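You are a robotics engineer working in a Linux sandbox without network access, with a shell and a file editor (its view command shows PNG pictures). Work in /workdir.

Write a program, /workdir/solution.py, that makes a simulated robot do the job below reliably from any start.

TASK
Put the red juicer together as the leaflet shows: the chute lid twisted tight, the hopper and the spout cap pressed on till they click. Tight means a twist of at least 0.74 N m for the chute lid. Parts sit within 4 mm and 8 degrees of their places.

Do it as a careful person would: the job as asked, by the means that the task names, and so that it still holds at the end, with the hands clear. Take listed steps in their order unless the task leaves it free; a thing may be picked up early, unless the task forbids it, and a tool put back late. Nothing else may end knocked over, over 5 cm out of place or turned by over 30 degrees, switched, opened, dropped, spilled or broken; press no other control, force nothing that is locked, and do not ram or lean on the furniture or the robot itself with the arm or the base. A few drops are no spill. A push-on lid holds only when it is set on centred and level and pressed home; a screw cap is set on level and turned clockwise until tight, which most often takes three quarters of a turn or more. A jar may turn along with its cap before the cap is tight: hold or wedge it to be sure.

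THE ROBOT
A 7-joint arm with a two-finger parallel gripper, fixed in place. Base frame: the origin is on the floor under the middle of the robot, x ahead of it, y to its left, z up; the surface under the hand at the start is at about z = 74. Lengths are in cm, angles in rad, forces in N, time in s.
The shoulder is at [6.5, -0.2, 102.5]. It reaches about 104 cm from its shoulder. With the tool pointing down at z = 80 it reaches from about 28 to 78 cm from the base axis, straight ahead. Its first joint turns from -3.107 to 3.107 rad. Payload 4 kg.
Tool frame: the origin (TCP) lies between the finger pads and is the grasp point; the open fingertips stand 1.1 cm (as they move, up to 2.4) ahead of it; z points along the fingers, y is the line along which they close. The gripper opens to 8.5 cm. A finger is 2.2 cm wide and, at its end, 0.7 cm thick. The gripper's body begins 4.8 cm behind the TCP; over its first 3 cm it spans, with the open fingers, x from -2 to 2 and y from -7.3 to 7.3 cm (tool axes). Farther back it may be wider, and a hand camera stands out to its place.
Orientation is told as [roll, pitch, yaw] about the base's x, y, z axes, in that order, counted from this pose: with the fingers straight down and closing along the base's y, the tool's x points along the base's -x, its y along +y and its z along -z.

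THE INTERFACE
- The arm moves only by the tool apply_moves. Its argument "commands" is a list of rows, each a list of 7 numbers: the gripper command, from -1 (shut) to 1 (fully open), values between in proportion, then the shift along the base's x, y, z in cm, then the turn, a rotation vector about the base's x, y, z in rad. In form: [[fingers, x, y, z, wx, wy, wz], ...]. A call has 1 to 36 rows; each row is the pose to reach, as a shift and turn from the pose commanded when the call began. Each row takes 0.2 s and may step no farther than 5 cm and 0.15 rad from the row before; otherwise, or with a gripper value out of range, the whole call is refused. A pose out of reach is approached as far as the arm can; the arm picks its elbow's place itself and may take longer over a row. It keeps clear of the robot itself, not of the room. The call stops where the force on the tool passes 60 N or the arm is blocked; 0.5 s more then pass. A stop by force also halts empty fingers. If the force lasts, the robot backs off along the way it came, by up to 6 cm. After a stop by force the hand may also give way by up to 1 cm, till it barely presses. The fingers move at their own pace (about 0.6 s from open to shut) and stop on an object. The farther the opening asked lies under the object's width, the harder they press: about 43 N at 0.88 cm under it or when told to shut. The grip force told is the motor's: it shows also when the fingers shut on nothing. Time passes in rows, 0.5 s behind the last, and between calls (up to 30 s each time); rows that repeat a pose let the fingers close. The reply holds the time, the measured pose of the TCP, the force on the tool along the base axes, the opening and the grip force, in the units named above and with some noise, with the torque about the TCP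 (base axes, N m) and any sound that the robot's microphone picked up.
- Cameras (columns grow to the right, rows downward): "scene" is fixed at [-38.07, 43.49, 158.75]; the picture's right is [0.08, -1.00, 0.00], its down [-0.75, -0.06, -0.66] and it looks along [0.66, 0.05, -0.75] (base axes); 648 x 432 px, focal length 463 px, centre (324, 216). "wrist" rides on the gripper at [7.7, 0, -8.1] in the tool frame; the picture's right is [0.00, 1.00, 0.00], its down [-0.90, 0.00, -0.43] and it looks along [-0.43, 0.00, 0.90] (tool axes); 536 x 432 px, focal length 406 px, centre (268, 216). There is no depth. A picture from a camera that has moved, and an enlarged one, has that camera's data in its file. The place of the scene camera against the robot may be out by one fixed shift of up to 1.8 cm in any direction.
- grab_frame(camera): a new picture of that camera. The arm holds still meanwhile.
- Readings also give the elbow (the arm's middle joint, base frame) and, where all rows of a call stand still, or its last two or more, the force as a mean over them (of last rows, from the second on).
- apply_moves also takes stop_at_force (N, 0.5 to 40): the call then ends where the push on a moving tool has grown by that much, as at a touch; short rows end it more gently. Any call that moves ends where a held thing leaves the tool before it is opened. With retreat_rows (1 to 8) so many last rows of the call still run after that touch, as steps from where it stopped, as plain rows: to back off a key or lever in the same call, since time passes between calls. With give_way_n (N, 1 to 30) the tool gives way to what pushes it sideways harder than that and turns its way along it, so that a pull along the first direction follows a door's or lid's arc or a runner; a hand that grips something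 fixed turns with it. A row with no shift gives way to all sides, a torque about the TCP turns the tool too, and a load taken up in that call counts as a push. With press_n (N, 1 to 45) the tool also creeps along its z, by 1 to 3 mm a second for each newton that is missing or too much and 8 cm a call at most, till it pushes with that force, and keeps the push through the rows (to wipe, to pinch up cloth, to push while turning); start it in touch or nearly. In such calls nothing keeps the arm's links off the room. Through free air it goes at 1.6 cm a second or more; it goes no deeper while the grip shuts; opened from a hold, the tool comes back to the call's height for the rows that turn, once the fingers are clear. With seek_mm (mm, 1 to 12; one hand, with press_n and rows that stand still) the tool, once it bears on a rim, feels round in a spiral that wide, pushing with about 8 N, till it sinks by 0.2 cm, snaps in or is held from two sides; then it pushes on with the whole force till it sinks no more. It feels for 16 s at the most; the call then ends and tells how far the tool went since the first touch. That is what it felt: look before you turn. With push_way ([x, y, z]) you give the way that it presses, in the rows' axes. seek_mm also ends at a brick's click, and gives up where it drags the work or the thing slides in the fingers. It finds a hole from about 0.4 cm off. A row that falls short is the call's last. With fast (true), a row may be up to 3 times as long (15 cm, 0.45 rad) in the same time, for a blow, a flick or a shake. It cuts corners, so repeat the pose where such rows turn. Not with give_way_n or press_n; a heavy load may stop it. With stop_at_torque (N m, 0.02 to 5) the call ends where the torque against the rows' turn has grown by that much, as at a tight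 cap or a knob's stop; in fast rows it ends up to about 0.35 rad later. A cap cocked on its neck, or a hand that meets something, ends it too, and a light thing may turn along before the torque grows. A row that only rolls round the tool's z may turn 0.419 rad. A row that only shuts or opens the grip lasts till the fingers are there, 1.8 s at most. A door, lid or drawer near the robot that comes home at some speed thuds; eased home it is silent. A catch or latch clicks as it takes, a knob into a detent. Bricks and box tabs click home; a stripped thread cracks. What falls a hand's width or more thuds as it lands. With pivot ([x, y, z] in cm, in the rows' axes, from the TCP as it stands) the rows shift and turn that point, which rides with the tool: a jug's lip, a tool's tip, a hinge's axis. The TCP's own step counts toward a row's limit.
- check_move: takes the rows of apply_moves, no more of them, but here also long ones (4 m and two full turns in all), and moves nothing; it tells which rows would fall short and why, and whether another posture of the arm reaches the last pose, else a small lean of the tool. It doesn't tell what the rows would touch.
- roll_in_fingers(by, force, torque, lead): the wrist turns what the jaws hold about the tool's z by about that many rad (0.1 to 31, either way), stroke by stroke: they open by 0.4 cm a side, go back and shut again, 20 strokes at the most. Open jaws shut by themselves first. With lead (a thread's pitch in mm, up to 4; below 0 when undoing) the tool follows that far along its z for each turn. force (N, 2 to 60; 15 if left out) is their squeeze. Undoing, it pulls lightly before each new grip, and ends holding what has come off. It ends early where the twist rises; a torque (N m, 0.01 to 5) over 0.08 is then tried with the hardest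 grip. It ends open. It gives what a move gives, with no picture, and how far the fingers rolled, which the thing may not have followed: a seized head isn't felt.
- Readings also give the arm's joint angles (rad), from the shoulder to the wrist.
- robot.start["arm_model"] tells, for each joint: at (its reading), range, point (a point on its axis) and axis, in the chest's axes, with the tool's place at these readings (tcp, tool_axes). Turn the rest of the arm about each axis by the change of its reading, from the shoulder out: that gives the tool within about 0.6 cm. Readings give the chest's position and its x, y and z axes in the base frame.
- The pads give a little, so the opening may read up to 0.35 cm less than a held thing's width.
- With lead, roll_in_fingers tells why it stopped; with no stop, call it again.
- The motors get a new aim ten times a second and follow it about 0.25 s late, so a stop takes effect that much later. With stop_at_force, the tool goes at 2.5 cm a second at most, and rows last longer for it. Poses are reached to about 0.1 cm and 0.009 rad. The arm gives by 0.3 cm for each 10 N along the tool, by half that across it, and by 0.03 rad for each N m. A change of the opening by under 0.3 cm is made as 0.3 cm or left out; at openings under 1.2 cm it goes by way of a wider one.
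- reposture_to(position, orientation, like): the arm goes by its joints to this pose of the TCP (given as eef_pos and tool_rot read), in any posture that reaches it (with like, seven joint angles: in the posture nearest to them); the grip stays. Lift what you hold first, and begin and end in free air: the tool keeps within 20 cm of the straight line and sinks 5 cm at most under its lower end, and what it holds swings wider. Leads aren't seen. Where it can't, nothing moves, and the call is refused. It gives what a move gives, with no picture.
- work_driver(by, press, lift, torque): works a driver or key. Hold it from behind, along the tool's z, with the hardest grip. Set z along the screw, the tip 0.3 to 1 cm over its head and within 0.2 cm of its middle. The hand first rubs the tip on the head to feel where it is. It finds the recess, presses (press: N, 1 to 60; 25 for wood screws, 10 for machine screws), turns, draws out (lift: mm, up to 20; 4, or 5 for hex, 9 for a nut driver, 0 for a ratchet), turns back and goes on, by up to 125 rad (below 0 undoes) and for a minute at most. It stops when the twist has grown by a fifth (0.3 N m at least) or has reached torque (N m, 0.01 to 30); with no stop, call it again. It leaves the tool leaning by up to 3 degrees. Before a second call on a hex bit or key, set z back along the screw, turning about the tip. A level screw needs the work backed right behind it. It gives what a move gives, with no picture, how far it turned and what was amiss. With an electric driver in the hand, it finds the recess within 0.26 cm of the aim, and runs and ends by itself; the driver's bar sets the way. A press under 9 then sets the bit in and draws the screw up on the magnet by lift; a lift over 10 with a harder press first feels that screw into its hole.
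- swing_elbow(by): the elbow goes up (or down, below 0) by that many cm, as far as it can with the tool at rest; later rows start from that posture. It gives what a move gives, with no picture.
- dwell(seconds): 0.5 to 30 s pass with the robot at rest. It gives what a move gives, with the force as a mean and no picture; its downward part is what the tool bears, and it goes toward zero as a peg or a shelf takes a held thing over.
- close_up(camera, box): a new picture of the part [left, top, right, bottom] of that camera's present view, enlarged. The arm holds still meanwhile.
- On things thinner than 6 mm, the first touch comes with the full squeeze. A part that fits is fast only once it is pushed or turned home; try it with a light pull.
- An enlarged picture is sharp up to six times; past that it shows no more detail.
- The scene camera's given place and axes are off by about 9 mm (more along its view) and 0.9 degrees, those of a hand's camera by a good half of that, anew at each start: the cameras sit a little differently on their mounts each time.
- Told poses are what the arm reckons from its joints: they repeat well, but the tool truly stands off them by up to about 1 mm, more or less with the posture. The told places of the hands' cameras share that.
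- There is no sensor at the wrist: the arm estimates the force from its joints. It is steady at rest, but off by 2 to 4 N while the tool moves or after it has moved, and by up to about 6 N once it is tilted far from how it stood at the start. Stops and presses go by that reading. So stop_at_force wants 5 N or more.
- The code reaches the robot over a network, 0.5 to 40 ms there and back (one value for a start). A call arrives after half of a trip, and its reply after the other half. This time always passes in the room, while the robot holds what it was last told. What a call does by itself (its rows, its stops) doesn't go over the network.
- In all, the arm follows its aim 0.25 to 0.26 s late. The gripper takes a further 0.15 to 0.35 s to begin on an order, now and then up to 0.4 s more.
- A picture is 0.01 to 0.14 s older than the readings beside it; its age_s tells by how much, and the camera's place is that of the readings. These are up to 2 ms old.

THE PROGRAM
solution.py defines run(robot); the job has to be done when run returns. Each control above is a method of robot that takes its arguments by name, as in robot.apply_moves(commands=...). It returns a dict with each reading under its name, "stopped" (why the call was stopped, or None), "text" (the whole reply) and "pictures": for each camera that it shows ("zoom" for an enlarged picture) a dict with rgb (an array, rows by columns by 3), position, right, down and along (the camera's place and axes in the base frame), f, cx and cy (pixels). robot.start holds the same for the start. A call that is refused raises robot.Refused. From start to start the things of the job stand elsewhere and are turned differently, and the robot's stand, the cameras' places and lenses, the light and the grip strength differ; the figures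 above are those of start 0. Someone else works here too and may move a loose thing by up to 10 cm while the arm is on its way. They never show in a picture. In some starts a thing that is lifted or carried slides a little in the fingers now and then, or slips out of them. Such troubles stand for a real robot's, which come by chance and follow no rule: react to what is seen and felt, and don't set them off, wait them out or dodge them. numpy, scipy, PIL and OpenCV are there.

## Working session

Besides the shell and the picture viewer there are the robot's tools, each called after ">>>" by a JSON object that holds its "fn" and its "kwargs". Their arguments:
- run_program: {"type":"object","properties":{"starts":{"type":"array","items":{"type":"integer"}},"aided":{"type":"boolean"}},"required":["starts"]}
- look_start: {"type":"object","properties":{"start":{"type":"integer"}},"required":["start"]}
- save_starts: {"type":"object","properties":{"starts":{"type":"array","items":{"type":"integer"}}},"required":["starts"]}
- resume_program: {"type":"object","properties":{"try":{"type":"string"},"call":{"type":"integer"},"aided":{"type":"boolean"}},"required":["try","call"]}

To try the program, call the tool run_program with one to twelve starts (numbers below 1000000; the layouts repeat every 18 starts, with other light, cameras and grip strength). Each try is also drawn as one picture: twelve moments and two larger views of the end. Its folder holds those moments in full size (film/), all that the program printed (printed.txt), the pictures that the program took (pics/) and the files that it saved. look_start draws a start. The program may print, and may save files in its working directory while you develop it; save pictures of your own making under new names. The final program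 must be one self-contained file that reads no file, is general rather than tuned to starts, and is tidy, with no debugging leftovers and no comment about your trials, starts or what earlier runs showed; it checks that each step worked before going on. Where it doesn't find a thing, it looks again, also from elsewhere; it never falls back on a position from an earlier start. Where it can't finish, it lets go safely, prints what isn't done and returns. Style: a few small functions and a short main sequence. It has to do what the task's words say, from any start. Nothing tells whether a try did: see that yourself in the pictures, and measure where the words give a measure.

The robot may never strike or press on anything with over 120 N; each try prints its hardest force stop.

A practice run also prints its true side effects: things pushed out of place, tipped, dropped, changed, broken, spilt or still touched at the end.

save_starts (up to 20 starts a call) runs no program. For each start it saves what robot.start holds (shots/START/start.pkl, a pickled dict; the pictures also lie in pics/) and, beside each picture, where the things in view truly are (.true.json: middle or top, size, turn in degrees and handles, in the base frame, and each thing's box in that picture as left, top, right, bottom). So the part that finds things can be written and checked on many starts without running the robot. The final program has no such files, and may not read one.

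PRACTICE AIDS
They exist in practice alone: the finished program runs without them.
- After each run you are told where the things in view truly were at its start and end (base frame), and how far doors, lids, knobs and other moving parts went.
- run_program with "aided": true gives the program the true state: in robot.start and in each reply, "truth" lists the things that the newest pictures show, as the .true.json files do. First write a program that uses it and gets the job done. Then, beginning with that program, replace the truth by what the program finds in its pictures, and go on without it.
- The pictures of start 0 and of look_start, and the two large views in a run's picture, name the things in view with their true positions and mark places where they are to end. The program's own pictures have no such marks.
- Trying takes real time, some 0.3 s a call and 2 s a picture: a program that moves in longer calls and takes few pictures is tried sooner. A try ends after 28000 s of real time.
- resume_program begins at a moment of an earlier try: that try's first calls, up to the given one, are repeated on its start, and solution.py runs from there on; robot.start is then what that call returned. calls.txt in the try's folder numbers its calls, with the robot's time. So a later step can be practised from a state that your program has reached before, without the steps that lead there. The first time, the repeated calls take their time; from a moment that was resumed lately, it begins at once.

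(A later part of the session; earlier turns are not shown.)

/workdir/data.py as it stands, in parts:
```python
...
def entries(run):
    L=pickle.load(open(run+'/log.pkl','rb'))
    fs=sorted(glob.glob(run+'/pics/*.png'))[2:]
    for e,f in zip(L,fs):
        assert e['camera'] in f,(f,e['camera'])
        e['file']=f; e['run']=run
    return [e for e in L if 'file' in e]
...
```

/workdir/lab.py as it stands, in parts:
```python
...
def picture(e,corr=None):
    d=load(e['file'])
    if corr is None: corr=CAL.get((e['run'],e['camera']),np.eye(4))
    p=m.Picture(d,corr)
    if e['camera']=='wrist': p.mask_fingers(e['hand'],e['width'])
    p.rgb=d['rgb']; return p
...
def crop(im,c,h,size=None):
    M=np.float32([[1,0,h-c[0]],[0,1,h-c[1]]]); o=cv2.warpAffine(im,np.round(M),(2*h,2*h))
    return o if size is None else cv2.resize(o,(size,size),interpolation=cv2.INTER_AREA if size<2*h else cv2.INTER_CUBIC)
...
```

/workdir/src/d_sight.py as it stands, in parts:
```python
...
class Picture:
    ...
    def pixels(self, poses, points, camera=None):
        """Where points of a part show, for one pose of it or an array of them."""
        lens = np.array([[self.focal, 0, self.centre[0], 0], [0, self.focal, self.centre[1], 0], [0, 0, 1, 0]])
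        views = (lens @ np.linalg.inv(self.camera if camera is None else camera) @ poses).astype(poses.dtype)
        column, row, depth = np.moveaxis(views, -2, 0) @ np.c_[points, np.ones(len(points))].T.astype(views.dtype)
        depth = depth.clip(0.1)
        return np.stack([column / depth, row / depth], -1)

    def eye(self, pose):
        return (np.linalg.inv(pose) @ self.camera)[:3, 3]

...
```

>>> {"fn": "run_program", "kwargs": {"starts": [80,81,82,83,84,85,86,87], "aided": true}}

```text
start 80: the program ran to its end; ended at 1127 s after 557 calls; force stops 0; side effects: none; picture: runs/027_start80/film.png
truly, at the start (base frame, cm): motor base middle [38.7, 39.2, 82.2], turned -45.0 degrees; juice beaker middle [47.3, 58.4, 78.8], turned 41.0 degrees; pulp beaker middle [60.4, 49.6, 78.8], turned -64.0 degrees; froth sieve middle [64.5, 29.5, 75.5], turned 7.0 degrees; shaft seal middle [67.7, 5.7, 74.7], turned -97.0 degrees; juicing bowl middle [14.4, 67.5, 77.6], turned 40.0 degrees; wiper cage middle [24.5, 57.9, 76.5], turned -45.0 degrees; cone strainer middle [37.3, 68.6, 76.8], turned -21.0 degrees; screw auger middle [75.7, 42.0, 78.4], turned 15.0 degrees; food pusher middle [61.9, 12.7, 79.6], turned -34.0 degrees; spout cap middle [38.5, 24.7, 75.0], turned -170.0 degrees; chute lid middle [74.7, 15.7, 79.6], turned -46.0 degrees; feed hopper middle [53.0, 19.9, 76.2], turned 45.0 degrees
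truly, at the end (base frame, cm): motor base middle [38.7, 39.2, 82.2], turned -45.0 degrees; juice beaker middle [30.2, 47.6, 79.4], turned 3.0 degrees; pulp beaker middle [47.1, 31.1, 79.4], turned -1.0 degrees; froth sieve middle [30.3, 47.5, 84.1], turned 4.0 degrees; shaft seal middle [53.1, 19.2, 74.7], turned -21.0 degrees; juicing bowl middle [38.6, 39.1, 90.1], turned -44.0 degrees; screw auger middle [38.7, 39.3, 92.4], turned 24.0 degrees; food pusher middle [87.0, 23.9, 76.6], turned 13.0 degrees; spout cap middle [31.2, 46.4, 90.6], turned 167.0 degrees; chute lid middle [38.7, 39.2, 98.1], turned -137.0 degrees; feed hopper middle [38.7, 39.2, 104.7], turned 3.0 degrees
truly, parts that move: green tray right inner wall turns from 90 (shut) to 0 (open) degrees: -0 at the start, -0 to -0 on the way, -0 at the end; green tray right wall top turns from 90 (shut) to 0 (open) degrees: -0 at the start, -0 to -0 on the way, -0 at the end; green tray right front ear turns from 90 (shut) to 0 (open) degrees: -0 at the start, -0 to -0 on the way, -0 at the end; green tray right outer wall turns from 90 (shut) to 0 (open) degrees: 0 at the start, 0 to 0 on the way, 0 at the end
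   DROP pulp beaker [48.8 33.5 98. ]
Trying again: dropped for the test.
   FOUND pulp beaker False [47.0, 30.6, 79.4] tilt 0 miss [ 0.18 -0.16 -0.65] yaw 0 tilt 0
   DROP shaft seal [56.8 18.3 91.5]
Trying again: dropped for the test.
Trying again: the shaft seal is nowhere to be seen.
Trying again: the shaft seal is nowhere to be seen.
Trying again: enough.
Trying again: enough.
   GAVE UP shaft seal the shaft seal could not be fitted {'name': 'shaft seal', 'centre': [53.1, 19.2, 74.7], 'size': [3.2, 3.0, 1.4], 'yaw': -21.0, 'tilt': 180, 'foot_top_z': [74.0, 75.4]}
   DROP screw auger [64.7 41.  85.1]
Trying again: dropped for the test.
   FOUND screw auger False [61.8, 43.0, 78.4] tilt 0 miss [-0. -0.  0.] yaw 0 tilt 0
   DROP food pusher [51.3 24.9 97.5]
Trying again: dropped for the test.
   FOUND food pusher False [87.0, 23.9, 76.6] tilt 85 miss [-0.1  -0.02  0.04] yaw 0 tilt 85
Trying again: there is no way to take the food pusher.
   FOUND food pusher False [87.0, 23.9, 76.6] tilt 85 miss [-0.08  0.    0.04] yaw 0 tilt 85
Trying again: there is no way to take the food pusher.
Trying again: enough.
Trying again: enough.
   GAVE UP food pusher the food pusher could not be fitted {'name': 'food pusher', 'centre': [87.0, 23.9, 76.6], 'size': [5.6, 5.6, 11.2], 'yaw': 13.0, 'tilt': 85, 'foot_top_z': [73.0, 80.3]}
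end

start 81: the program ran to its end; ended at 1488 s after 799 calls; force stops 0; side effects: mini pusher on the floor; picture: runs/027_start81/film.png
truly, at the start (base frame, cm): motor base middle [43.6, 36.3, 82.2], turned -45.0 degrees; juice beaker middle [56.0, 47.1, 78.8], turned -168.0 degrees; pulp beaker middle [60.9, 36.3, 78.8], turned -45.0 degrees; froth sieve middle [75.5, 9.5, 75.5], turned 140.0 degrees; juicing bowl middle [20.5, 66.9, 77.6], turned 43.0 degrees; wiper cage middle [22.8, 50.0, 76.5], turned -47.0 degrees; cone strainer middle [38.8, 62.3, 76.8], turned -44.0 degrees; screw auger middle [68.8, 27.2, 78.4], turned 22.0 degrees; food pusher middle [64.1, 6.9, 79.6], turned -77.0 degrees; spout cap middle [44.6, 20.9, 75.0], turned -1.0 degrees; chute lid middle [74.8, 44.4, 79.6], turned 66.0 degrees; feed hopper middle [57.7, 16.0, 76.2], turned 130.0 degrees
truly, at the end (base frame, cm): motor base middle [43.6, 36.3, 82.2], turned -45.0 degrees; juice beaker middle [35.3, 44.6, 79.4], turned -178.0 degrees; pulp beaker middle [51.8, 27.7, 79.4], turned -45.0 degrees; froth sieve middle [47.1, 47.4, 75.5], turned 83.0 degrees; shaft seal middle [69.2, 1.4, 74.7], turned 165.0 degrees; juicing bowl middle [43.6, 36.2, 90.1], turned -45.0 degrees; screw auger middle [43.6, 36.3, 92.4], turned -128.0 degrees; food pusher middle [27.5, -3.9, 2.6], turned 145.0 degrees; spout cap middle [36.4, 43.7, 90.6], turned 52.0 degrees; chute lid middle [43.7, 36.4, 98.1], turned -21.0 degrees; feed hopper middle [43.7, 36.4, 104.7], turned 131.0 degrees
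truly, parts that move: green tray right inner wall turns from 90 (shut) to 0 (open) degrees: -0 at the start, -0 to -0 on the way, -0 at the end; green tray right wall top turns from 90 (shut) to 0 (open) degrees: -0 at the start, -0 to -0 on the way, -0 at the end; green tray right outer wall turns from 90 (shut) to 0 (open) degrees: 0 at the start, 0 to 0 on the way, 0 at the end; green tray right front ear turns from 90 (shut) to 0 (open) degrees: -0 at the start, -0 to -0 on the way, -0 at the end; green tray right back ear turns from 90 (shut) to 0 (open) degrees: 0 at the start, 0 to 0 on the way, 0 at the end
   DROP froth sieve [46.7 34.4 97.7]
Trying again: dropped for the test.
   FOUND froth sieve False [46.2, 36.1, 90.0] tilt 56 miss [-10.56   8.56 -14.45] yaw 0 tilt 56
Trying again: there is no way to take the froth sieve.
   FOUND froth sieve False [46.2, 36.1, 90.0] tilt 56 miss [-10.75   8.96 -14.45] yaw 0 tilt 56
Trying again: there is no way to take the froth sieve.
Trying again: enough.
Trying again: enough.
   GAVE UP froth sieve the froth sieve could not be fitted {'name': 'froth sieve', 'centre': [46.2, 36.1, 90.0], 'size': [8.4, 8.4, 3.1], 'yaw': 124.0, 'tilt': 56, 'foot_top_z': [84.3, 95.8]}
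   MOVED froth sieve [46.2, 36.1, 90.0] -> [46.1, 38.5, 89.9] 121.0 43 at shaft seal 167
Trying again: the shaft seal does not go into its seat.
   FOUND shaft seal False [69.2, 1.3, 74.7] tilt 0 miss [-0.05  0.03  0.  ] yaw 0 tilt 0
Trying again: the shaft seal does not go into its seat.
   FOUND shaft seal False [69.2, 1.5, 74.7] tilt 0 miss [-0.05 -0.02  0.  ] yaw 0 tilt 0
Trying again: the shaft seal does not go into its seat.
Trying again: enough.
Trying again: enough.
   GAVE UP shaft seal the shaft seal could not be fitted {'name': 'shaft seal', 'centre': [43.6, 36.2, 94.4], 'size': [3.2, 3.0, 1.4], 'yaw': 167.0, 'tilt': 0, 'foot_top_z': [93.7, 95.1]}
   MOVED froth sieve [46.1, 38.5, 89.9] -> [47.1, 47.4, 75.5] 83.0 0 at juicing bowl 416
   DROP wiper cage [22.7 51.7 94.6]
Trying again: dropped for the test.
   MOVED shaft seal [43.6, 36.2, 94.4] -> [69.2, 1.4, 74.7] 165.0 0 at wiper cage 490
   FOUND wiper cage False [26.4, 47.7, 76.5] tilt 0 miss [-0.1   0.04  0.  ] yaw -0 tilt 0
   DROP screw auger [ 54.   32.5 106. ]
Trying again: dropped for the test.
   FOUND screw auger False [70.2, 32.3, 77.5] tilt 75 miss [-0.06  0.   -0.06] yaw 0 tilt 75
   PLAN [73.68 32.36 78.38 -0.5   0.09 -3.03] [43.83 36.27 96.06  0.    1.36 -3.61]
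   DROP food pusher [ 53.   22.9 103.4]
Trying again: dropped for the test.
Trying again: the food pusher is nowhere to be seen.
Trying again: the food pusher is nowhere to be seen.
Trying again: enough.
Trying again: enough.
   GAVE UP food pusher the food pusher could not be fitted {'name': 'food pusher', 'centre': [27.5, -3.9, 2.6], 'size': [5.6, 5.6, 11.2], 'yaw': 145.0, 'tilt': 85, 'foot_top_z': [-1.8, 7.0]}
end

start 82: the program ran to its end; ended at 1379 s after 651 calls; force stops 0; side effects: mini wiper on the floor; mini strainer was dropped, not set down; mini pusher was dropped, not set down; mini auger was dropped, not set down; picture: runs/027_start82/film.png
truly, at the start (base frame, cm): motor base middle [40.1, 32.7, 82.2], turned -45.0 degrees; juice beaker middle [43.0, 50.6, 78.8], turned -48.0 degrees; pulp beaker middle [52.0, 39.3, 78.8], turned 50.0 degrees; froth sieve middle [78.1, 22.8, 75.5], turned -13.0 degrees; juicing bowl middle [22.1, 68.8, 77.6], turned -136.0 degrees; wiper cage middle [19.2, 44.9, 76.5], turned -43.0 degrees; cone strainer middle [32.7, 58.0, 76.8], turned -43.0 degrees; screw auger middle [66.3, 41.8, 78.4], turned 128.0 degrees; food pusher middle [59.6, 3.6, 79.6], turned -121.0 degrees; spout cap middle [25.7, 32.9, 75.0], turned -88.0 degrees; chute lid middle [70.3, 9.7, 79.6], turned 39.0 degrees; feed hopper middle [54.5, 14.9, 76.2], turned 44.0 degrees; green tray right inner wall middle [7.7, 69.4, 74.1], turned to -0.0 degrees (shut 90.0, open 0.0); green tray right wall top middle [5.7, 71.4, 74.1], turned to -0.0 degrees (shut 90.0, open 0.0)
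truly, at the end (base frame, cm): motor base middle [40.1, 32.7, 82.2], turned -45.0 degrees; juice beaker middle [31.9, 40.9, 79.4], turned -49.0 degrees; pulp beaker middle [48.3, 24.4, 79.4], turned 19.0 degrees; froth sieve middle [31.7, 41.0, 84.1], turned -19.0 degrees; juicing bowl middle [40.0, 32.6, 90.1], turned -45.0 degrees; cone strainer middle [28.9, 49.1, 77.7], turned -120.0 degrees; food pusher middle [40.1, 32.9, 102.7], turned -69.0 degrees; spout cap middle [32.8, 40.1, 90.6], turned -57.0 degrees; chute lid middle [40.1, 32.8, 98.1], turned -46.0 degrees; feed hopper middle [40.1, 32.8, 104.7], turned 37.0 degrees
truly, parts that move: green tray right inner wall turns from 90 (shut) to 0 (open) degrees: -0 at the start, -0 to -0 on the way, -0 at the end; green tray right wall top turns from 90 (shut) to 0 (open) degrees: -0 at the start, -0 to -0 on the way, -0 at the end; green tray right back ear turns from 90 (shut) to 0 (open) degrees: 0 at the start, 0 to 0 on the way, 0 at the end; green tray right outer wall turns from 90 (shut) to 0 (open) degrees: 0 at the start, 0 to 0 on the way, 0 at the end; green tray right front ear turns from 90 (shut) to 0 (open) degrees: -0 at the start, -0 to -0 on the way, -0 at the end
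   DROP wiper cage [ 21.5  44.8 101.5]
Trying again: dropped for the test.
Trying again: the wiper cage is nowhere to be seen.
Trying again: the wiper cage is nowhere to be seen.
Trying again: enough.
Trying again: enough.
   GAVE UP wiper cage the wiper cage could not be fitted {'name': 'wiper cage', 'centre': [-6.5, 37.6, 5.0], 'size': [10.7, 10.7, 5.0], 'yaw': -165.0, 'tilt': 78, 'foot_top_z': [-2.8, 12.9]}
   DROP cone strainer [ 40.6  39.  104.1]
Trying again: dropped for the test.
Trying again: the cone strainer is nowhere to be seen.
Trying again: the cone strainer is nowhere to be seen.
Trying again: enough.
Trying again: enough.
   GAVE UP cone strainer the cone strainer could not be fitted {'name': 'cone strainer', 'centre': [28.9, 49.1, 77.7], 'size': [8.9, 8.9, 5.6], 'yaw': -119.0, 'tilt': 75, 'foot_top_z': [72.2, 83.1]}
   DROP screw auger [ 50.9  36.4 106. ]
Trying again: dropped for the test.
   FOUND screw auger False [79.7, 46.4, 77.5] tilt 75 miss [-0.03  0.   -0.06] yaw 0 tilt 75
   PLAN [75.6  44.82 79.   -0.    0.67 -2.77] [40.28 32.48 97.04 -0.   -0.63 -3.75]
   DROP food pusher [49.8 18.2 98.5]
Trying again: dropped for the test.
   FOUND food pusher False [50.5, 11.4, 76.7] tilt 85 miss [-0.14 -0.11 -0.06] yaw 0 tilt 85
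   PLAN [51.02  6.77 76.87  0.    0.44 -1.43] [ 40.26  32.69 107.67   0.    -1.05  -0.61]
Trying again: the food pusher is not where it should be.
   FOUND food pusher True [40.1, 32.9, 102.7] tilt 0 miss [-0.01  0.03  0.4 ] yaw 0 tilt 0
end

start 83: the program ran to its end; ended at 1020 s after 500 calls; force stops 0; side effects: none; picture: runs/027_start83/film.png
truly, at the start (base frame, cm): motor base middle [33.0, 46.9, 82.2], turned -45.0 degrees; juice beaker middle [35.5, 68.2, 78.8], turned 136.0 degrees; pulp beaker middle [45.0, 58.4, 78.8], turned 164.0 degrees; froth sieve middle [56.9, 45.7, 75.5], turned -123.0 degrees; shaft seal middle [53.3, 37.4, 74.7], turned 55.0 degrees; juicing bowl middle [12.2, 80.5, 77.6], turned 46.0 degrees; wiper cage middle [12.0, 60.3, 76.5], turned -39.0 degrees; cone strainer middle [21.7, 69.2, 76.8], turned -42.0 degrees; screw auger middle [78.8, 48.9, 78.4], turned 5.0 degrees; food pusher middle [61.4, 19.6, 79.6], turned -49.0 degrees; spout cap middle [20.8, 45.5, 75.0], turned 65.0 degrees; chute lid middle [69.2, 32.7, 79.6], turned -69.0 degrees; feed hopper middle [48.3, 24.4, 76.2], turned 47.0 degrees
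truly, at the end (base frame, cm): motor base middle [33.0, 46.9, 82.2], turned -45.0 degrees; juice beaker middle [24.7, 55.2, 79.4], turned 84.0 degrees; pulp beaker middle [41.4, 38.4, 79.4], turned -151.0 degrees; froth sieve middle [24.6, 55.3, 84.1], turned -50.0 degrees; juicing bowl middle [32.8, 46.8, 90.1], turned -45.0 degrees; screw auger middle [33.0, 46.9, 92.4], turned 6.0 degrees; food pusher middle [33.4, 34.4, 76.7], turned 53.0 degrees; spout cap middle [25.5, 54.2, 90.6], turned 11.0 degrees; chute lid middle [32.9, 46.9, 98.1], turned -153.0 degrees; feed hopper middle [32.9, 46.9, 104.7], turned 44.0 degrees
truly, parts that move: green tray right inner wall turns from 90 (shut) to 0 (open) degrees: -0 at the start, -0 to -0 on the way, -0 at the end; green tray right wall top turns from 90 (shut) to 0 (open) degrees: -0 at the start, -0 to -0 on the way, -0 at the end; green tray right outer wall turns from 90 (shut) to 0 (open) degrees: 0 at the start, 0 to 0 on the way, 0 at the end; green tray right front ear turns from 90 (shut) to 0 (open) degrees: -0 at the start, -0 to -0 on the way, -0 at the end; green tray right back ear turns from 90 (shut) to 0 (open) degrees: 0 at the start, 0 to 0 on the way, 0 at the end
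   DROP froth sieve [48.8 48.  85.4]
Trying again: dropped for the test.
   FOUND froth sieve False [46.6, 48.7, 75.5] tilt 0 miss [ 0.09 -0.07  0.05] yaw 0 tilt 0
   DROP wiper cage [ 9.9 62.4 94.5]
Trying again: dropped for the test.
   FOUND wiper cage False [15.7, 57.7, 76.5] tilt 0 miss [ 0.09 -0.1   0.  ] yaw -180 tilt 0
   DROP screw auger [65.2 48.1 85. ]
Trying again: dropped for the test.
   FOUND screw auger False [63.6, 48.3, 78.4] tilt 0 miss [ 0.11 -0.11  0.  ] yaw 0 tilt 0
   DROP food pusher [ 40.1  40.  120.6]
Trying again: dropped for the test.
   FOUND food pusher False [33.4, 34.4, 76.7] tilt 85 miss [ 0.13  0.04 -0.06] yaw 0 tilt 85
Trying again: there is no way to take the food pusher.
   FOUND food pusher False [33.4, 34.4, 76.7] tilt 85 miss [ 0.11 -0.01 -0.06] yaw 0 tilt 85
Trying again: there is no way to take the food pusher.
Trying again: enough.
Trying again: enough.
   GAVE UP food pusher the food pusher could not be fitted {'name': 'food pusher', 'centre': [33.4, 34.4, 76.7], 'size': [5.6, 5.6, 11.2], 'yaw': 53.0, 'tilt': 85, 'foot_top_z': [72.7, 80.7]}
end

start 84: the program ran to its end; ended at 1173 s after 578 calls; force stops 0; side effects: none; picture: runs/027_start84/film.png
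truly, at the start (base frame, cm): motor base middle [31.1, 39.4, 82.2], turned -41.0 degrees; juice beaker middle [37.3, 60.9, 78.8], turned 140.0 degrees; pulp beaker middle [54.8, 28.8, 78.8], turned 136.0 degrees; froth sieve middle [60.2, 51.5, 75.5], turned 64.0 degrees; shaft seal middle [58.9, 9.7, 74.7], turned -58.0 degrees; juicing bowl middle [9.8, 72.0, 77.6], turned 45.0 degrees; wiper cage middle [16.5, 59.2, 76.5], turned 40.0 degrees; cone strainer middle [26.3, 67.8, 76.8], turned 51.0 degrees; screw auger middle [45.0, 49.6, 78.4], turned -68.0 degrees; food pusher middle [63.8, 19.6, 79.6], turned 83.0 degrees; spout cap middle [7.8, 54.0, 75.0], turned 144.0 degrees; chute lid middle [71.9, 32.2, 79.6], turned 149.0 degrees; feed hopper middle [45.5, 18.5, 76.2], turned 47.0 degrees
truly, at the end (base frame, cm): motor base middle [31.1, 39.4, 82.2], turned -42.0 degrees; juice beaker middle [22.5, 47.1, 79.4], turned 119.0 degrees; pulp beaker middle [39.8, 31.6, 79.4], turned 129.0 degrees; froth sieve middle [65.8, 53.8, 75.5], turned -180.0 degrees; juicing bowl middle [31.0, 39.2, 90.1], turned -41.0 degrees; screw auger middle [46.3, 55.3, 77.5], turned -60.0 degrees; food pusher middle [31.1, 39.5, 102.7], turned 137.0 degrees; spout cap middle [23.2, 46.2, 90.6], turned 86.0 degrees; chute lid middle [31.1, 39.4, 98.1], turned 63.0 degrees; feed hopper middle [31.1, 39.4, 104.7], turned 43.0 degrees
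truly, parts that move: green tray right inner wall turns from 90 (shut) to 0 (open) degrees: -0 at the start, -0 to -0 on the way, -0 at the end; green tray right wall top turns from 90 (shut) to 0 (open) degrees: -0 at the start, -0 to -0 on the way, -0 at the end; green tray right front ear turns from 90 (shut) to 0 (open) degrees: -0 at the start, -0 to -0 on the way, -0 at the end; green tray right outer wall turns from 90 (shut) to 0 (open) degrees: 0 at the start, 0 to 0 on the way, 0 at the end
   DROP froth sieve [52.2 50.6 89.7]
Trying again: dropped for the test.
   FOUND froth sieve False [65.8, 53.8, 75.5] tilt 180 miss [-43.22  -6.28   0.05] yaw 0 tilt 180
Trying again: there is no way to take the froth sieve.
   FOUND froth sieve False [65.8, 53.8, 75.5] tilt 180 miss [-0.08 -0.07  0.05] yaw 0 tilt 180
Trying again: the froth sieve is not where it should be.
Trying again: enough.
Trying again: enough.
   GAVE UP froth sieve the froth sieve could not be fitted {'name': 'froth sieve', 'centre': [65.8, 53.8, 75.5], 'size': [8.4, 8.4, 3.1], 'yaw': -180.0, 'tilt': 180, 'foot_top_z': [74.0, 77.1]}
   DROP wiper cage [22.4 54.4 93.5]
Trying again: dropped for the test.
   FOUND wiper cage False [19.0, 58.1, 76.5] tilt 0 miss [-0.08 -0.02  0.  ] yaw -0 tilt 0
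   DROP screw auger [ 38.6  44.9 105.9]
Trying again: dropped for the test.
   FOUND screw auger False [46.3, 55.3, 77.5] tilt 75 miss [ -4.8  -24.36   0.9 ] yaw 0 tilt 75
Trying again: there is no way to take the screw auger.
   FOUND screw auger False [46.3, 55.3, 77.5] tilt 75 miss [ -4.82 -24.37   0.9 ] yaw 0 tilt 75
Trying again: there is no way to take the screw auger.
Trying again: enough.
Trying again: enough.
   GAVE UP screw auger the screw auger could not be fitted {'name': 'screw auger', 'centre': [46.3, 55.3, 77.5], 'size': [7.5, 7.5, 8.8], 'yaw': -60.0, 'tilt': 75, 'foot_top_z': [71.3, 83.7]}
   DROP food pusher [ 42.   32.8 106.5]
Trying again: dropped for the test.
   FOUND food pusher False [65.4, 9.1, 76.7] tilt 85 miss [-0.08  0.01 -0.06] yaw 0 tilt 85
   PLAN [60.43  8.91 76.93 -0.24 -0.74  0.21] [ 31.07  39.57 108.     0.     0.73  -0.9 ]
end

start 85: the program ran to its end; ended at 965 s after 514 calls; force stops 0; side effects: mini wiper on the floor; picture: runs/027_start85/film.png
truly, at the start (base frame, cm): motor base middle [48.3, 14.4, 82.2], turned -89.0 degrees; juice beaker middle [62.8, 24.8, 78.8], turned 127.0 degrees; pulp beaker middle [62.5, 3.6, 78.8], turned -96.0 degrees; froth sieve middle [79.9, -10.1, 75.5], turned 79.0 degrees; shaft seal middle [66.7, -12.4, 74.7], turned -58.0 degrees; juicing bowl middle [54.0, 52.1, 77.6], turned 0.0 degrees; wiper cage middle [46.3, 38.5, 76.5], turned -94.0 degrees; cone strainer middle [74.1, 39.8, 76.8], turned -56.0 degrees; screw auger middle [77.2, 1.8, 78.4], turned 137.0 degrees; food pusher middle [57.0, -10.6, 79.6], turned 83.0 degrees; spout cap middle [58.5, 16.3, 75.0], turned 93.0 degrees; chute lid middle [56.8, -23.1, 79.6], turned 173.0 degrees; feed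 hopper middle [46.0, -8.8, 76.2], turned -1.0 degrees
truly, at the end (base frame, cm): motor base middle [48.3, 14.4, 82.2], turned -89.0 degrees; juice beaker middle [48.1, 26.1, 79.4], turned 129.0 degrees; pulp beaker middle [48.5, 2.7, 79.4], turned -91.0 degrees; froth sieve middle [48.1, 26.2, 84.1], turned 39.0 degrees; juicing bowl middle [48.1, 14.3, 90.1], turned -89.0 degrees; food pusher middle [48.3, 14.3, 102.7], turned 86.0 degrees; spout cap middle [48.0, 24.7, 90.6], turned 134.0 degrees; chute lid middle [48.3, 14.3, 98.1], turned 86.0 degrees; feed hopper middle [48.3, 14.3, 104.7], turned -8.0 degrees
truly, parts that move: green tray right inner wall turns from 90 (shut) to 0 (open) degrees: -0 at the start, -0 to -0 on the way, -0 at the end; green tray right wall top turns from 90 (shut) to 0 (open) degrees: -0 at the start, -0 to -0 on the way, -0 at the end; green tray right front ear turns from 90 (shut) to 0 (open) degrees: -0 at the start, -0 to -0 on the way, -0 at the end; green tray right outer wall turns from 90 (shut) to 0 (open) degrees: 0 at the start, 0 to 0 on the way, 0 at the end
   DROP wiper cage [ 42.9  36.8 100.5]
Trying again: dropped for the test.
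   FOUND wiper cage False [15.4, 49.2, 2.5] tilt 0 miss [ 32.47 -23.51  74.  ] yaw -31 tilt 0
Trying again: there is no way to take the wiper cage.
Trying again: the wiper cage is nowhere to be seen.
Trying again: enough.
Trying again: enough.
   GAVE UP wiper cage the wiper cage could not be fitted {'name': 'wiper cage', 'centre': [15.4, 49.2, 2.5], 'size': [10.7, 10.7, 5.0], 'yaw': 37.0, 'tilt': 0, 'foot_top_z': [0.0, 5.0]}
   DROP cone strainer [60.9 30.3 84. ]
Trying again: dropped for the test.
   FOUND cone strainer False [63.6, 29.4, 76.8] tilt 0 miss [-0.04 -0.09  0.  ] yaw 0 tilt 0
   DROP screw auger [60.2  9.  98. ]
Trying again: dropped for the test.
   FOUND screw auger False [61.5, 9.1, 78.4] tilt 0 miss [-0.04 -0.01  0.  ] yaw 0 tilt 0
   DROP food pusher [ 53.    0.8 104.4]
Trying again: dropped for the test.
   FOUND food pusher False [54.5, -0.5, 79.6] tilt 0 miss [ 0.03 -0.05  0.  ] yaw 0 tilt 0
end

start 86: the program ran to its end; ended at 800 s after 408 calls; force stops 0; side effects: none; picture: runs/027_start86/film.png
truly, at the start (base frame, cm): motor base middle [45.8, 20.4, 82.2], turned -92.0 degrees; juice beaker middle [63.9, 21.7, 78.8], turned 89.0 degrees; pulp beaker middle [56.8, -3.6, 78.8], turned -156.0 degrees; froth sieve middle [82.2, 2.8, 75.5], turned -166.0 degrees; shaft seal middle [74.6, -6.0, 74.7], turned 121.0 degrees; juicing bowl middle [47.3, 60.2, 77.6], turned 9.0 degrees; wiper cage middle [41.0, 44.3, 76.5], turned -88.0 degrees; cone strainer middle [61.6, 43.5, 76.8], turned -110.0 degrees; screw auger middle [67.7, 9.1, 78.4], turned 83.0 degrees; food pusher middle [42.6, -16.8, 79.6], turned -87.0 degrees; spout cap middle [34.8, 21.4, 75.0], turned -16.0 degrees; chute lid middle [54.8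, -18.5, 79.6], turned 11.0 degrees; feed hopper middle [39.9, -2.7, 76.2], turned -3.0 degrees
truly, at the end (base frame, cm): motor base middle [45.8, 20.4, 82.2], turned -92.0 degrees; juice beaker middle [46.1, 32.2, 79.4], turned 90.0 degrees; pulp beaker middle [45.2, 9.0, 79.4], turned -148.0 degrees; froth sieve middle [68.4, 27.7, 75.5], turned -73.0 degrees; juicing bowl middle [45.5, 20.5, 90.1], turned -91.0 degrees; wiper cage middle [45.7, 20.5, 90.1], turned -92.0 degrees; cone strainer middle [45.8, 20.5, 90.4], turned -110.0 degrees; screw auger middle [45.8, 20.4, 92.4], turned 83.0 degrees; food pusher middle [42.6, -16.8, 79.6], turned -87.0 degrees; spout cap middle [45.9, 30.9, 90.6], turned -64.0 degrees; chute lid middle [79.4, -9.9, 78.6], turned -69.0 degrees; feed hopper middle [39.9, -2.7, 76.2], turned -3.0 degrees
truly, parts that move: green tray right inner wall turns from 90 (shut) to 0 (open) degrees: -0 at the start, -0 to -0 on the way, -0 at the end; green tray right wall top turns from 90 (shut) to 0 (open) degrees: -0 at the start, -0 to -0 on the way, -0 at the end; green tray right outer wall turns from 90 (shut) to 0 (open) degrees: 0 at the start, 0 to 0 on the way, 0 at the end; green tray right back ear turns from 90 (shut) to 0 (open) degrees: 0 at the start, 0 to 0 on the way, 0 at the end
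   DROP froth sieve [53.5 25.9 94.8]
Trying again: dropped for the test.
   FOUND froth sieve False [68.4, 27.7, 75.5] tilt 180 miss [-22.16   3.93   0.05] yaw 0 tilt 180
Trying again: there is no way to take the froth sieve.
   FOUND froth sieve False [68.4, 27.7, 75.5] tilt 180 miss [-22.17   4.01   0.05] yaw 0 tilt 180
Trying again: there is no way to take the froth sieve.
Trying again: enough.
Trying again: enough.
   GAVE UP froth sieve the froth sieve could not be fitted {'name': 'froth sieve', 'centre': [68.4, 27.7, 75.5], 'size': [8.4, 8.4, 3.1], 'yaw': -73.0, 'tilt': 180, 'foot_top_z': [74.0, 77.1]}
   DROP screw auger [60.4 12.9 84.9]
Trying again: dropped for the test.
   FOUND screw auger False [59.4, 13.7, 78.4] tilt 0 miss [ 0.03 -0.04  0.  ] yaw 0 tilt 0
   DROP chute lid [ 49.9   2.6 103.5]
Trying again: dropped for the test.
Trying again: the chute lid is nowhere to be seen.
Trying again: the chute lid is nowhere to be seen.
Trying again: enough.
Trying again: enough.
   GAVE UP chute lid the chute lid could not be fitted {'name': 'chute lid', 'centre': [79.4, -9.9, 78.6], 'size': [12.5, 12.5, 11.2], 'yaw': -69.0, 'tilt': 110, 'foot_top_z': [69.5, 87.6]}
Stopped the chute lid could not be fitted

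start 87: the program ran to its end; ended at 1170 s after 610 calls; force stops 0; side effects: none; picture: runs/027_start87/film.png
truly, at the start (base frame, cm): motor base middle [23.9, 38.3, 82.2], turned -45.0 degrees; juice beaker middle [38.8, 54.5, 78.8], turned 87.0 degrees; pulp beaker middle [42.5, 39.0, 78.8], turned -33.0 degrees; froth sieve middle [55.4, 50.5, 75.5], turned -63.0 degrees; shaft seal middle [53.7, 7.1, 74.7], turned -61.0 degrees; juicing bowl middle [1.5, 68.7, 77.6], turned 48.0 degrees; wiper cage middle [7.3, 54.8, 76.5], turned -48.0 degrees; cone strainer middle [18.4, 66.1, 76.8], turned -34.0 degrees; screw auger middle [65.3, 40.4, 78.4], turned 100.0 degrees; food pusher middle [50.2, 29.2, 79.6], turned -107.0 degrees; spout cap middle [25.2, 58.6, 75.0], turned 76.0 degrees; chute lid middle [57.3, 18.0, 79.6], turned 48.0 degrees; feed hopper middle [39.4, 19.4, 76.2], turned 52.0 degrees
truly, at the end (base frame, cm): motor base middle [23.9, 38.3, 82.2], turned -45.0 degrees; juice beaker middle [15.6, 46.6, 79.4], turned 94.0 degrees; froth sieve middle [15.7, 46.6, 84.1], turned -40.0 degrees; juicing bowl middle [23.6, 38.2, 90.1], turned -44.0 degrees; food pusher middle [23.9, 38.4, 102.7], turned -119.0 degrees; spout cap middle [16.8, 47.8, 84.0], turned 132.0 degrees; chute lid middle [23.8, 38.4, 98.1], turned -48.0 degrees; feed hopper middle [23.8, 38.4, 104.7], turned 55.0 degrees
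truly, parts that move: green tray right inner wall turns from 90 (shut) to 0 (open) degrees: -0 at the start, -0 to -0 on the way, -0 at the end; green tray right wall top turns from 90 (shut) to 0 (open) degrees: -0 at the start, -0 to -0 on the way, -0 at the end; green tray right front ear turns from 90 (shut) to 0 (open) degrees: -0 at the start, -0 to -0 on the way, -0 at the end
   DROP spout cap [19.3 49.9 93.6]
Trying again: dropped for the test.
Trying again: the spout cap is nowhere to be seen.
Trying again: the spout cap is nowhere to be seen.
Trying again: enough.
Trying again: enough.
   GAVE UP spout cap the spout cap could not be fitted {'name': 'spout cap', 'centre': [16.7, 47.9, 84.0], 'size': [2.4, 2.4, 2.1], 'yaw': 130.0, 'tilt': 90, 'foot_top_z': [82.3, 85.7]}
   DROP wiper cage [ 3.8 58.6 94.5]
Trying again: dropped for the test.
   FOUND wiper cage False [10.2, 54.4, 76.5] tilt 0 miss [-0.01  0.01  0.  ] yaw 178 tilt 0
   DROP screw auger [41.1 39.  85.1]
Trying again: dropped for the test.
   FOUND screw auger False [40.1, 38.5, 78.4] tilt 0 miss [ 0.04 -0.02  0.  ] yaw 0 tilt 0
Trying again: the screw auger is not where it should be.
   FOUND screw auger False [46.8, 45.2, 78.4] tilt 0 miss [0.01 0.01 0.  ] yaw 0 tilt 0
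   DROP food pusher [40.3 32.6 97.4]
Trying again: dropped for the test.
   FOUND food pusher False [41.9, 37.8, 76.7] tilt 85 miss [-0.01 -0.03 -0.06] yaw 0 tilt 85
   PLAN [45.56 40.23 76.85  0.   -0.34 -2.55] [ 24.03  38.42 107.52  -0.     1.15  -2.52]
end
```

```bash
cd /workdir && for s in 82 83 84; do echo "== $s"; grep -A3 "DROP" runs/027_start$s/log.txt | cut -c1-330; done
```

```text
== 82
   DROP wiper cage [ 21.5  44.8 101.5]
 #181 apply 3 [25.91, 42.38, 103.57] [-0.005, 0.005, -2.323] F [0.6, -0.9, -0.5] T [-0.07, 0.03, 0.27] w 1.98 0.0 q 1.1 0.4 -0.1 1.4 0.0 1.3 -0.3 el [13.9, 13.89, 141.4] 
 #182 apply 3 [25.91, 42.38, 103.56] [-0.005, 0.005, -2.323] F [0.4, -0.7, -0.5] T [-0.09, 0.02, 0.26] w 0.0 35.7 q 1.1 0.4 -0.1 1.4 0.0 1.3 -0.3 el [13.9, 13.89, 141.4] ['mean force: [0.4, -0.75, -0.53]', 'heard: thud']
Trying again: dropped for the test.
--
   DROP cone strainer [ 40.6  39.  104.1]
 #293 apply 3 [42.13, 33.72, 104.08] [-0.257, 0.0, -2.354] F [0.9, 0.0, -1.4] T [-0.05, 0.04, 0.25] w 1.89 0.1 q 0.5 0.5 -0.1 1.3 -0.2 1.4 0.2 el [23.3, 9.11, 139.7] ['heard: thud']
 #294 apply 3 [42.12, 33.71, 104.04] [-0.257, 0.0, -2.354] F [0.9, 1.0, -2.0] T [-0.23, 0.19, 0.24] w 0.0 35.0 q 0.5 0.5 -0.1 1.3 -0.2 1.4 0.2 el [23.3, 9.11, 139.7] ['mean force: [0.82, 0.76, -2.03]']
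Trying again: dropped for the test.
--
   DROP screw auger [ 50.9  36.4 106. ]
 #403 apply 3 [45.51, 34.52, 105.99] [-0.007, 0.216, -2.373] F [0.7, -0.9, 0.4] T [-0.23, 0.1, 0.28] w 3.39 0.1 q 0.6 0.4 -0.2 1.4 0.1 1.2 0.0 el [19.0, 7.89, 141.69] ['heard: thud']
 #404 apply 3 [45.52, 34.51, 105.99] [-0.007, 0.216, -2.373] F [0.4, -0.9, 0.2] T [-0.18, 0.06, 0.34] w 0.0 35.2 q 0.6 0.4 -0.2 1.4 0.1 1.2 0.0 el [19.0, 7.89, 141.69] ['mean force: [0.58, -0.85, 0.24]']
Trying again: dropped for the test.
--
   DROP food pusher [49.8 18.2 98.5]
 #542 apply 11 [45.74, 24.26, 120.38] [0.002, 0.11, -2.206] F [2.6, 1.2, -0.9] T [-0.34, 0.28, 0.09] w 4.45 0.0 q 0.4 0.3 -0.3 1.0 0.1 1.8 0.3 el [18.99, 4.21, 142.31] 
 #543 apply 3 [45.74, 24.25, 120.37] [0.002, 0.11, -2.206] F [2.7, 0.9, -0.3] T [-0.29, 0.32, 0.11] w 0.0 35.3 q 0.4 0.3 -0.3 1.0 0.1 1.8 0.3 el [18.99, 4.21, 142.31] ['mean force: [2.77, 0.89, -0.13]']
Trying again: dropped for the test.
== 83
   DROP froth sieve [48.8 48.  85.4]
 #83 apply 6 [42.25, 50.07, 94.57] [0.003, -0.007, -1.178] F [-0.8, -0.6, 0.1] T [0.21, -0.23, -0.11] w 8.51 0.1 q 0.8 0.8 -0.3 0.9 0.2 1.4 0.9 el [27.48, 22.9, 130.61] ['heard: thud']
 #84 apply 3 [42.24, 50.09, 94.58] [0.002, -0.006, -1.179] F [-1.1, -0.8, -0.6] T [0.24, -0.27, -0.1] w 0.0 23.8 q 0.8 0.8 -0.3 0.9 0.2 1.4 0.9 el [27.51, 22.9, 130.52] ['mean force: [-1.04, -0.69, -0.58]']
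Trying again: dropped for the test.
--
   DROP wiper cage [ 9.9 62.4 94.5]
 #218 apply 5 [14.4, 59.72, 101.42] [0.003, 0.005, -2.281] F [-0.5, -0.5, -1.7] T [-0.07, -0.08, 0.12] w 1.89 0.2 q 1.4 0.8 0.0 0.8 -0.0 1.5 -0.6 el [10.3, 28.51, 133.22] 
 #219 apply 3 [14.41, 59.72, 101.41] [0.003, 0.005, -2.281] F [-0.6, -0.4, -1.4] T [-0.07, -0.1, 0.11] w 0.0 26.5 q 1.4 0.8 0.0 0.8 -0.0 1.5 -0.6 el [10.3, 28.51, 133.22] ['mean force: [-0.54, -0.35, -1.5]']
Trying again: dropped for the test.
--
   DROP screw auger [65.2 48.1 85. ]
 #287 apply 5 [55.7, 47.74, 88.09] [-0.001, 0.732, -2.82] F [-2.8, 0.9, 0.0] T [0.13, -0.39, -0.24] w 3.31 0.1 q 1.4 0.8 0.7 1.6 -0.4 0.2 -0.3 el [13.31, 30.79, 130.21] 
 #288 apply 3 [55.69, 47.77, 87.99] [-0.001, 0.732, -2.82] F [-2.1, 0.2, 0.4] T [0.2, -0.34, -0.12] w 0.0 23.5 q 1.4 0.8 0.7 1.6 -0.4 0.2 -0.3 el [13.4, 30.79, 130.21] ['mean force: [-2.14, 0.26, 0.35]']
Trying again: dropped for the test.
--
   DROP food pusher [ 40.1  40.  120.6]
 #412 apply 4 [34.28, 45.79, 121.57] [0.004, 0.211, -2.901] F [-1.1, 1.1, -1.3] T [-0.13, -0.34, 0.03] w 4.49 0.0 q 1.3 0.5 0.4 0.7 -0.1 1.8 -0.7 el [12.69, 20.11, 138.88] ['heard: thud, thud']
 #413 apply 3 [34.3, 45.79, 121.55] [0.002, 0.211, -2.901] F [-0.9, 0.7, -1.2] T [-0.1, -0.31, 0.03] w 0.0 18.4 q 1.3 0.5 0.4 0.7 -0.1 1.8 -0.7 el [12.7, 20.1, 138.79] ['mean force: [-0.85, 0.84, -1.18]']
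Trying again: dropped for the test.
== 84
   DROP froth sieve [52.2 50.6 89.7]
 #97 apply 4 [44.19, 49.76, 89.8] [-0.003, 0.203, -3.095] F [0.3, 0.5, -0.5] T [-0.01, 0.09, 0.13] w 8.53 0.0 q 1.2 0.8 0.4 1.2 -0.1 1.1 -0.8 el [18.11, 27.81, 131.6] 
 #98 apply 3 [44.26, 49.73, 89.75] [-0.002, 0.202, -3.093] F [-0.4, 0.7, -0.6] T [-0.07, 0.09, -0.03] w 0.0 26.4 q 1.2 0.8 0.4 1.2 -0.1 1.1 -0.8 el [18.18, 27.9, 131.49] ['mean force: [-0.19, 0.86, -0.3]']
Trying again: dropped for the test.
--
   DROP wiper cage [22.4 54.4 93.5]
 #272 apply 5 [24.19, 49.85, 101.5] [-0.005, -0.003, -2.393] F [0.8, 0.4, -2.7] T [-0.14, 0.19, 0.13] w 2.0 0.1 q 1.2 0.6 -0.0 1.2 -0.0 1.4 -0.5 el [14.3, 20.62, 138.2] ['heard: thud']
 #273 apply 3 [24.19, 49.86, 101.52] [-0.005, -0.003, -2.393] F [0.6, 0.4, -2.6] T [-0.15, 0.19, 0.04] w 0.0 27.5 q 1.2 0.6 -0.0 1.2 -0.0 1.4 -0.5 el [14.3, 20.62, 138.2] ['mean force: [0.5, 0.42, -2.52]']
Trying again: dropped for the test.
--
   DROP screw auger [ 38.6  44.9 105.9]
 #344 apply 2 [35.7, 42.76, 105.82] [-0.005, 0.003, -2.314] F [1.7, 0.9, -0.6] T [-0.08, 0.37, -0.02] w 3.41 0.2 q 1.1 0.5 0.2 1.1 -0.1 1.5 -0.0 el [16.2, 18.1, 139.11] 
 #345 apply 3 [35.73, 42.75, 105.87] [-0.003, 0.0, -2.315] F [0.8, 1.2, -1.0] T [-0.24, 0.24, 0.06] w 0.0 27.7 q 1.1 0.5 0.2 1.1 -0.1 1.5 -0.0 el [16.21, 18.21, 139.0] ['mean force: [1.02, 0.93, -0.81]']
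Trying again: dropped for the test.
--
   DROP food pusher [ 42.   32.8 106.5]
 #508 apply 8 [35.28, 37.01, 121.43] [0.002, 0.108, -2.293] F [0.4, -1.2, -1.5] T [0.23, 0.07, 0.13] w 4.45 0.0 q 1.1 0.3 0.4 0.9 -0.1 1.8 0.1 el [12.7, 12.89, 142.02] ['heard: thud, thud']
 #509 apply 3 [35.28, 37.0, 121.44] [0.002, 0.107, -2.293] F [0.3, -1.1, -1.4] T [0.25, 0.07, 0.16] w 0.0 28.5 q 1.1 0.3 0.4 0.9 -0.1 1.8 0.1 el [12.7, 12.89, 142.02] ['mean force: [0.28, -1.16, -1.34]']
Trying again: dropped for the test.
```

```bash
cd /workdir && awk '/PLAN/{c=22} c>0{print; c--}' runs/027_start82/log.txt | cut -c1-260
```

```text
   PLAN [75.6  44.82 79.   -0.    0.67 -2.77] [40.28 32.48 97.04 -0.   -0.63 -3.75]
 #446 apply 14 [70.47, 42.73, 86.02] [-0.005, 0.668, -2.777] F [1.9, -1.0, -0.1] T [0.06, 0.14, 0.25] w 4.51 0.1 q 0.7 0.9 0.2 1.3 0.2 0.3 -0.5 el [30.99, 21.8, 128.39] 
 #447 apply 1 [70.28, 42.89, 86.05] [-0.002, 0.672, -2.774] F [1.5, -1.9, 0.1] T [0.14, 0.21, 0.39] w 4.51 0.1 q 0.7 0.9 0.2 1.3 0.2 0.3 -0.5 el [30.69, 22.12, 128.42] 
 #448 apply 1 [70.41, 42.79, 86.06] [-0.002, 0.672, -2.774] F [2.7, -0.4, 1.0] T [-0.02, 0.25, 0.13] w 4.51 0.1 q 0.7 0.9 0.2 1.3 0.2 0.3 -0.5 el [30.8, 21.99, 128.42] 
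 #449 picture 119 set_in grasp locate look
   fit screw auger 0.61 miss [ 0.03  0.03 -0.03] yaw 0 tilt 75
 #450 apply 3 [74.01, 44.19, 81.28] [0.007, 0.663, -2.768] F [1.3, 1.5, 0.8] T [-0.2, 0.07, 0.17] w 4.51 0.1 q 0.7 1.1 0.1 1.1 0.2 0.3 -0.5 el [34.2, 23.32, 123.19] 
 #451 picture 120 set_in grasp locate look
   fit screw auger 0.47 miss [0.01 0.01 0.  ] yaw 0 tilt 75
 #452 apply 6 8 [75.67, 44.8, 79.0] [-0.005, 0.667, -2.773] F [0.9, -2.7, 0.7] T [0.17, -0.16, 0.43] w 4.51 0.1 q 0.7 1.1 0.1 1.0 0.2 0.3 -0.4 el [35.8, 23.51, 120.6] 
 #453 apply 3 [75.65, 44.83, 79.02] [-0.005, 0.667, -2.775] F [1.6, -2.9, 0.1] T [0.29, -0.09, 0.44] w 1.89 43.7 q 0.7 1.1 0.1 1.0 0.2 0.4 -0.4 el [35.8, 23.6, 120.59] ['mean force: [1.35, -2.9, 0.15]']
 #454 apply 3 [75.62, 44.83, 80.96] [-0.003, 0.667, -2.773] F [1.5, -1.1, -2.6] T [-0.02, 0.09, 0.24] w 1.89 43.4 q 0.7 1.1 0.1 1.0 0.2 0.4 -0.4 el [35.41, 23.19, 121.71] 
 #455 picture 121 fit set_in grip look
   fit screw auger 0.61 miss [-0.    0.03  0.13] yaw 0 tilt 75
   fit screw auger 0.61 miss [-0.    0.03  0.13] yaw 0 tilt 75
 #456 apply 20 [40.27, 32.54, 105.9] [-0.007, -0.628, 2.539] F [-0.7, -1.2, -2.2] T [0.06, 0.0, -0.04] w 1.89 44.0 q 0.4 0.6 -0.0 1.2 -0.5 1.7 -1.0 el [27.49, 8.59, 137.6] 
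 #457 apply 1 [40.27, 32.48, 105.81] [0.004, -0.626, 2.527] F [-2.3, 0.1, -0.4] T [-0.27, -0.46, -0.04] w 1.89 43.8 q 0.4 0.6 -0.0 1.2 -0.5 1.7 -1.0 el [27.51, 8.7, 137.59] 
 #458 picture 122 fit set_in grip look
   fit screw auger 0.54 miss [-0.02 -0.12  0.09] yaw 0 tilt 1
   fit screw auger 0.55 miss [-0.01 -0.13  0.09] yaw 0 tilt 1
 #459 apply 21 5.5 [40.27, 32.5, 97.65] [0.0, -0.63, 2.531] F [-0.5, -0.4, -1.5] T [0.02, -0.01, -0.07] w 1.89 43.9 q 0.4 0.7 -0.0 1.4 -0.5 1.5 -0.9 el [29.7, 9.39, 136.01] 
 #460 apply 12 5.5 [40.32, 32.46, 96.92] [-0.002, -0.632, 2.531] F [-0.5, 0.3, -0.9] T [-0.03, 0.17, -0.01] w 1.89 44.1 q 0.4 0.7 -0.0 1.4 -0.5 1.5 -0.9 el [29.89, 9.49, 135.8] ["stopped in row 11: the force on the tool changed by as much as was asked; the com
   PLAN [51.02  6.77 76.87  0.    0.44 -1.43] [ 40.26  32.69 107.67   0.    -1.05  -0.61]
 #591 apply 17 [51.6, 2.9, 84.95] [0.007, 0.447, -1.429] F [-0.1, -0.6, 1.1] T [-0.25, -0.05, 0.08] w 5.5 0.1 q -0.6 0.8 -0.7 1.7 0.0 0.9 1.8 el [29.72, -17.98, 132.2] 
 #592 swing 10 [51.56, 2.92, 84.96] [0.003, 0.443, -1.433] F [0.2, -1.8, 0.5] T [0.0, -0.08, -0.05] w 5.5 0.0 q -0.4 0.7 -0.2 1.7 -0.4 0.9 2.1 el [30.91, -9.9, 135.01] ['out of reach, approached as far as the arm can: row 1']
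 #593 picture 154 set_in grasp locate look
   fit food pusher 0.38 miss [-0.13  0.05  0.21] yaw 0 tilt 85
 #594 apply 3 [51.24, 5.35, 80.26] [-0.003, 0.442, -1.428] F [-1.5, -1.8, 1.2] T [-0.02, -0.23, -0.13] w 5.5 0.0 q -0.3 0.8 -0.2 1.7 -0.4 0.8 2.1 el [33.6, -9.61, 132.7] 
 #595 picture 155 set_in grasp locate look
   fit food pusher 0.43 miss [-0.15  0.11  0.17] yaw 0 tilt 85
 #596 apply 8 8 [51.11, 6.89, 76.84] [-0.003, 0.442, -1.428] F [-0.4, -0.1, 0.2] T [-0.13, -0.16, -0.06] w 5.5 0.0 q -0.3 0.8 -0.3 1.8 -0.4 0.7 2.1 el [35.7, -9.59, 130.8] 
 #597 apply 3 [51.01, 6.9, 76.84] [0.002, 0.441, -1.424] F [0.8, -0.7, 2.1] T [-0.18, 0.03, 0.09] w 2.91 43.5 q -0.3 0.8 -0.3 1.8 -0.4 0.7 2.1 el [35.59, -9.69, 130.81] ['mean force: [0.33, -0.49, 1.68]']
 #598 apply 3 [51.02, 6.89, 78.88] [0.004, 0.44, -1.424] F [-0.1, 0.7, -1.8] T [-0.09, -0.04, 0.17] w 2.91 43.3 q -0.3 0.8 -0.3 1.8 -0.4 0.8 2.1 el [34.41, -9.3, 132.1] 
 #599 picture 156 fit set_in grip look
   fit food pusher 0.60 miss [-0.2   0.07 -0.19] yaw 0 tilt 85
   fit food pusher 0.61 miss [-0.19  0.07 -0.17] yaw 0 tilt 85
 #600 apply 22 [40.26, 32.73, 120.59] [0.011, -1.047, -0.625] F [2.6, -2.4, 0.4] T [0.06, -0.03, 0.23] w 2.91 43.7 q 1.2 0.5 -0.3 1.2 1.1 1.9 1.2 el [14.3, 17.2, 140.0] 
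 #601 picture 157 fit set_in grip look
   fit food pusher 0.66 miss [ 0.16 -0.24 -0.01] yaw 0 tilt 1
   fit food pusher 0.66 miss [ 0.16 -0.24 -0.02] yaw 0 tilt 1
 #602 apply 16 5.5 [40.33, 32.71, 114.16] [-0.003, -1.041, -0.612] F [3.8, -1.8, -0.8] T [-0.07, 0.12, 0.14] w 2.91 44.0 q 1.1 0.5 -0.3 1.4 1.0 1.8 1.1 el [15.11, 18.38, 139.21] 
 #603 apply 15 5.5 [40.25, 32.64, 108.31] [-0.004, -1.052, -0.612] F [2.1, -0.2, -0.6] T [0.1, 0.11, 0.15] w 2.88 43.4 q 1.1 0.6 -0.3 1.5 1.0 1.7 0.9 el [15.89, 20.3, 138.01] 
 #604 apply 12 5.5 [40.25, 32.72, 107.29] [-0.006, -1.049, -0.611] F [1.6, -1.4, 1.2] T [-0.1, 0.02, 0.37] w 2.88 43.9 q 1.1 0.6 -0.3 1.5 1.0 1.7 0.9 el [16.11, 20.7, 137.68] ["stopped in row 12: the force on the tool changed by as much as was asked; the comma
   lowered food pusher [-0.01  0.03 -0.38]
```

```bash
cd /workdir && cat > v3.py <<'EOF'
from lab import *
out=[]
for run,name,k in (('runs/027_start80','shaft seal',0),('runs/027_start80','shaft seal',1),('runs/027_start86','chute lid',1),('runs/027_start82','cone strainer',1),('runs/027_start84','froth sieve',1),('runs/027_start87','spout cap',1)):
    E=entries(run); best=None
    for e in E:
        if e['camera']!='wrist' or name not in e['truth']: continue
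        if (k==0 and 'get_bearings' in e['tag']) or (k and e['name']==name and 'find_again' in e['tag']):
            p=picture(e,e['correction']); c=p.pixels(np.eye(4),[e['truth'][name]['centre']])[0]; d=np.linalg.norm(c-p.centre)
            if best is None or d<best[0]: best=d,p,c
    h=30 if name in('shaft seal','spout cap') else 80
    out.append(crop(best[1].rgb,best[2],h,320))
cv2.imwrite('pics/drops.png',np.vstack([np.hstack(out[:3]),np.hstack(out[3:])])[...,::-1])
EOF
python v3.py
```

```text
(no output)
```

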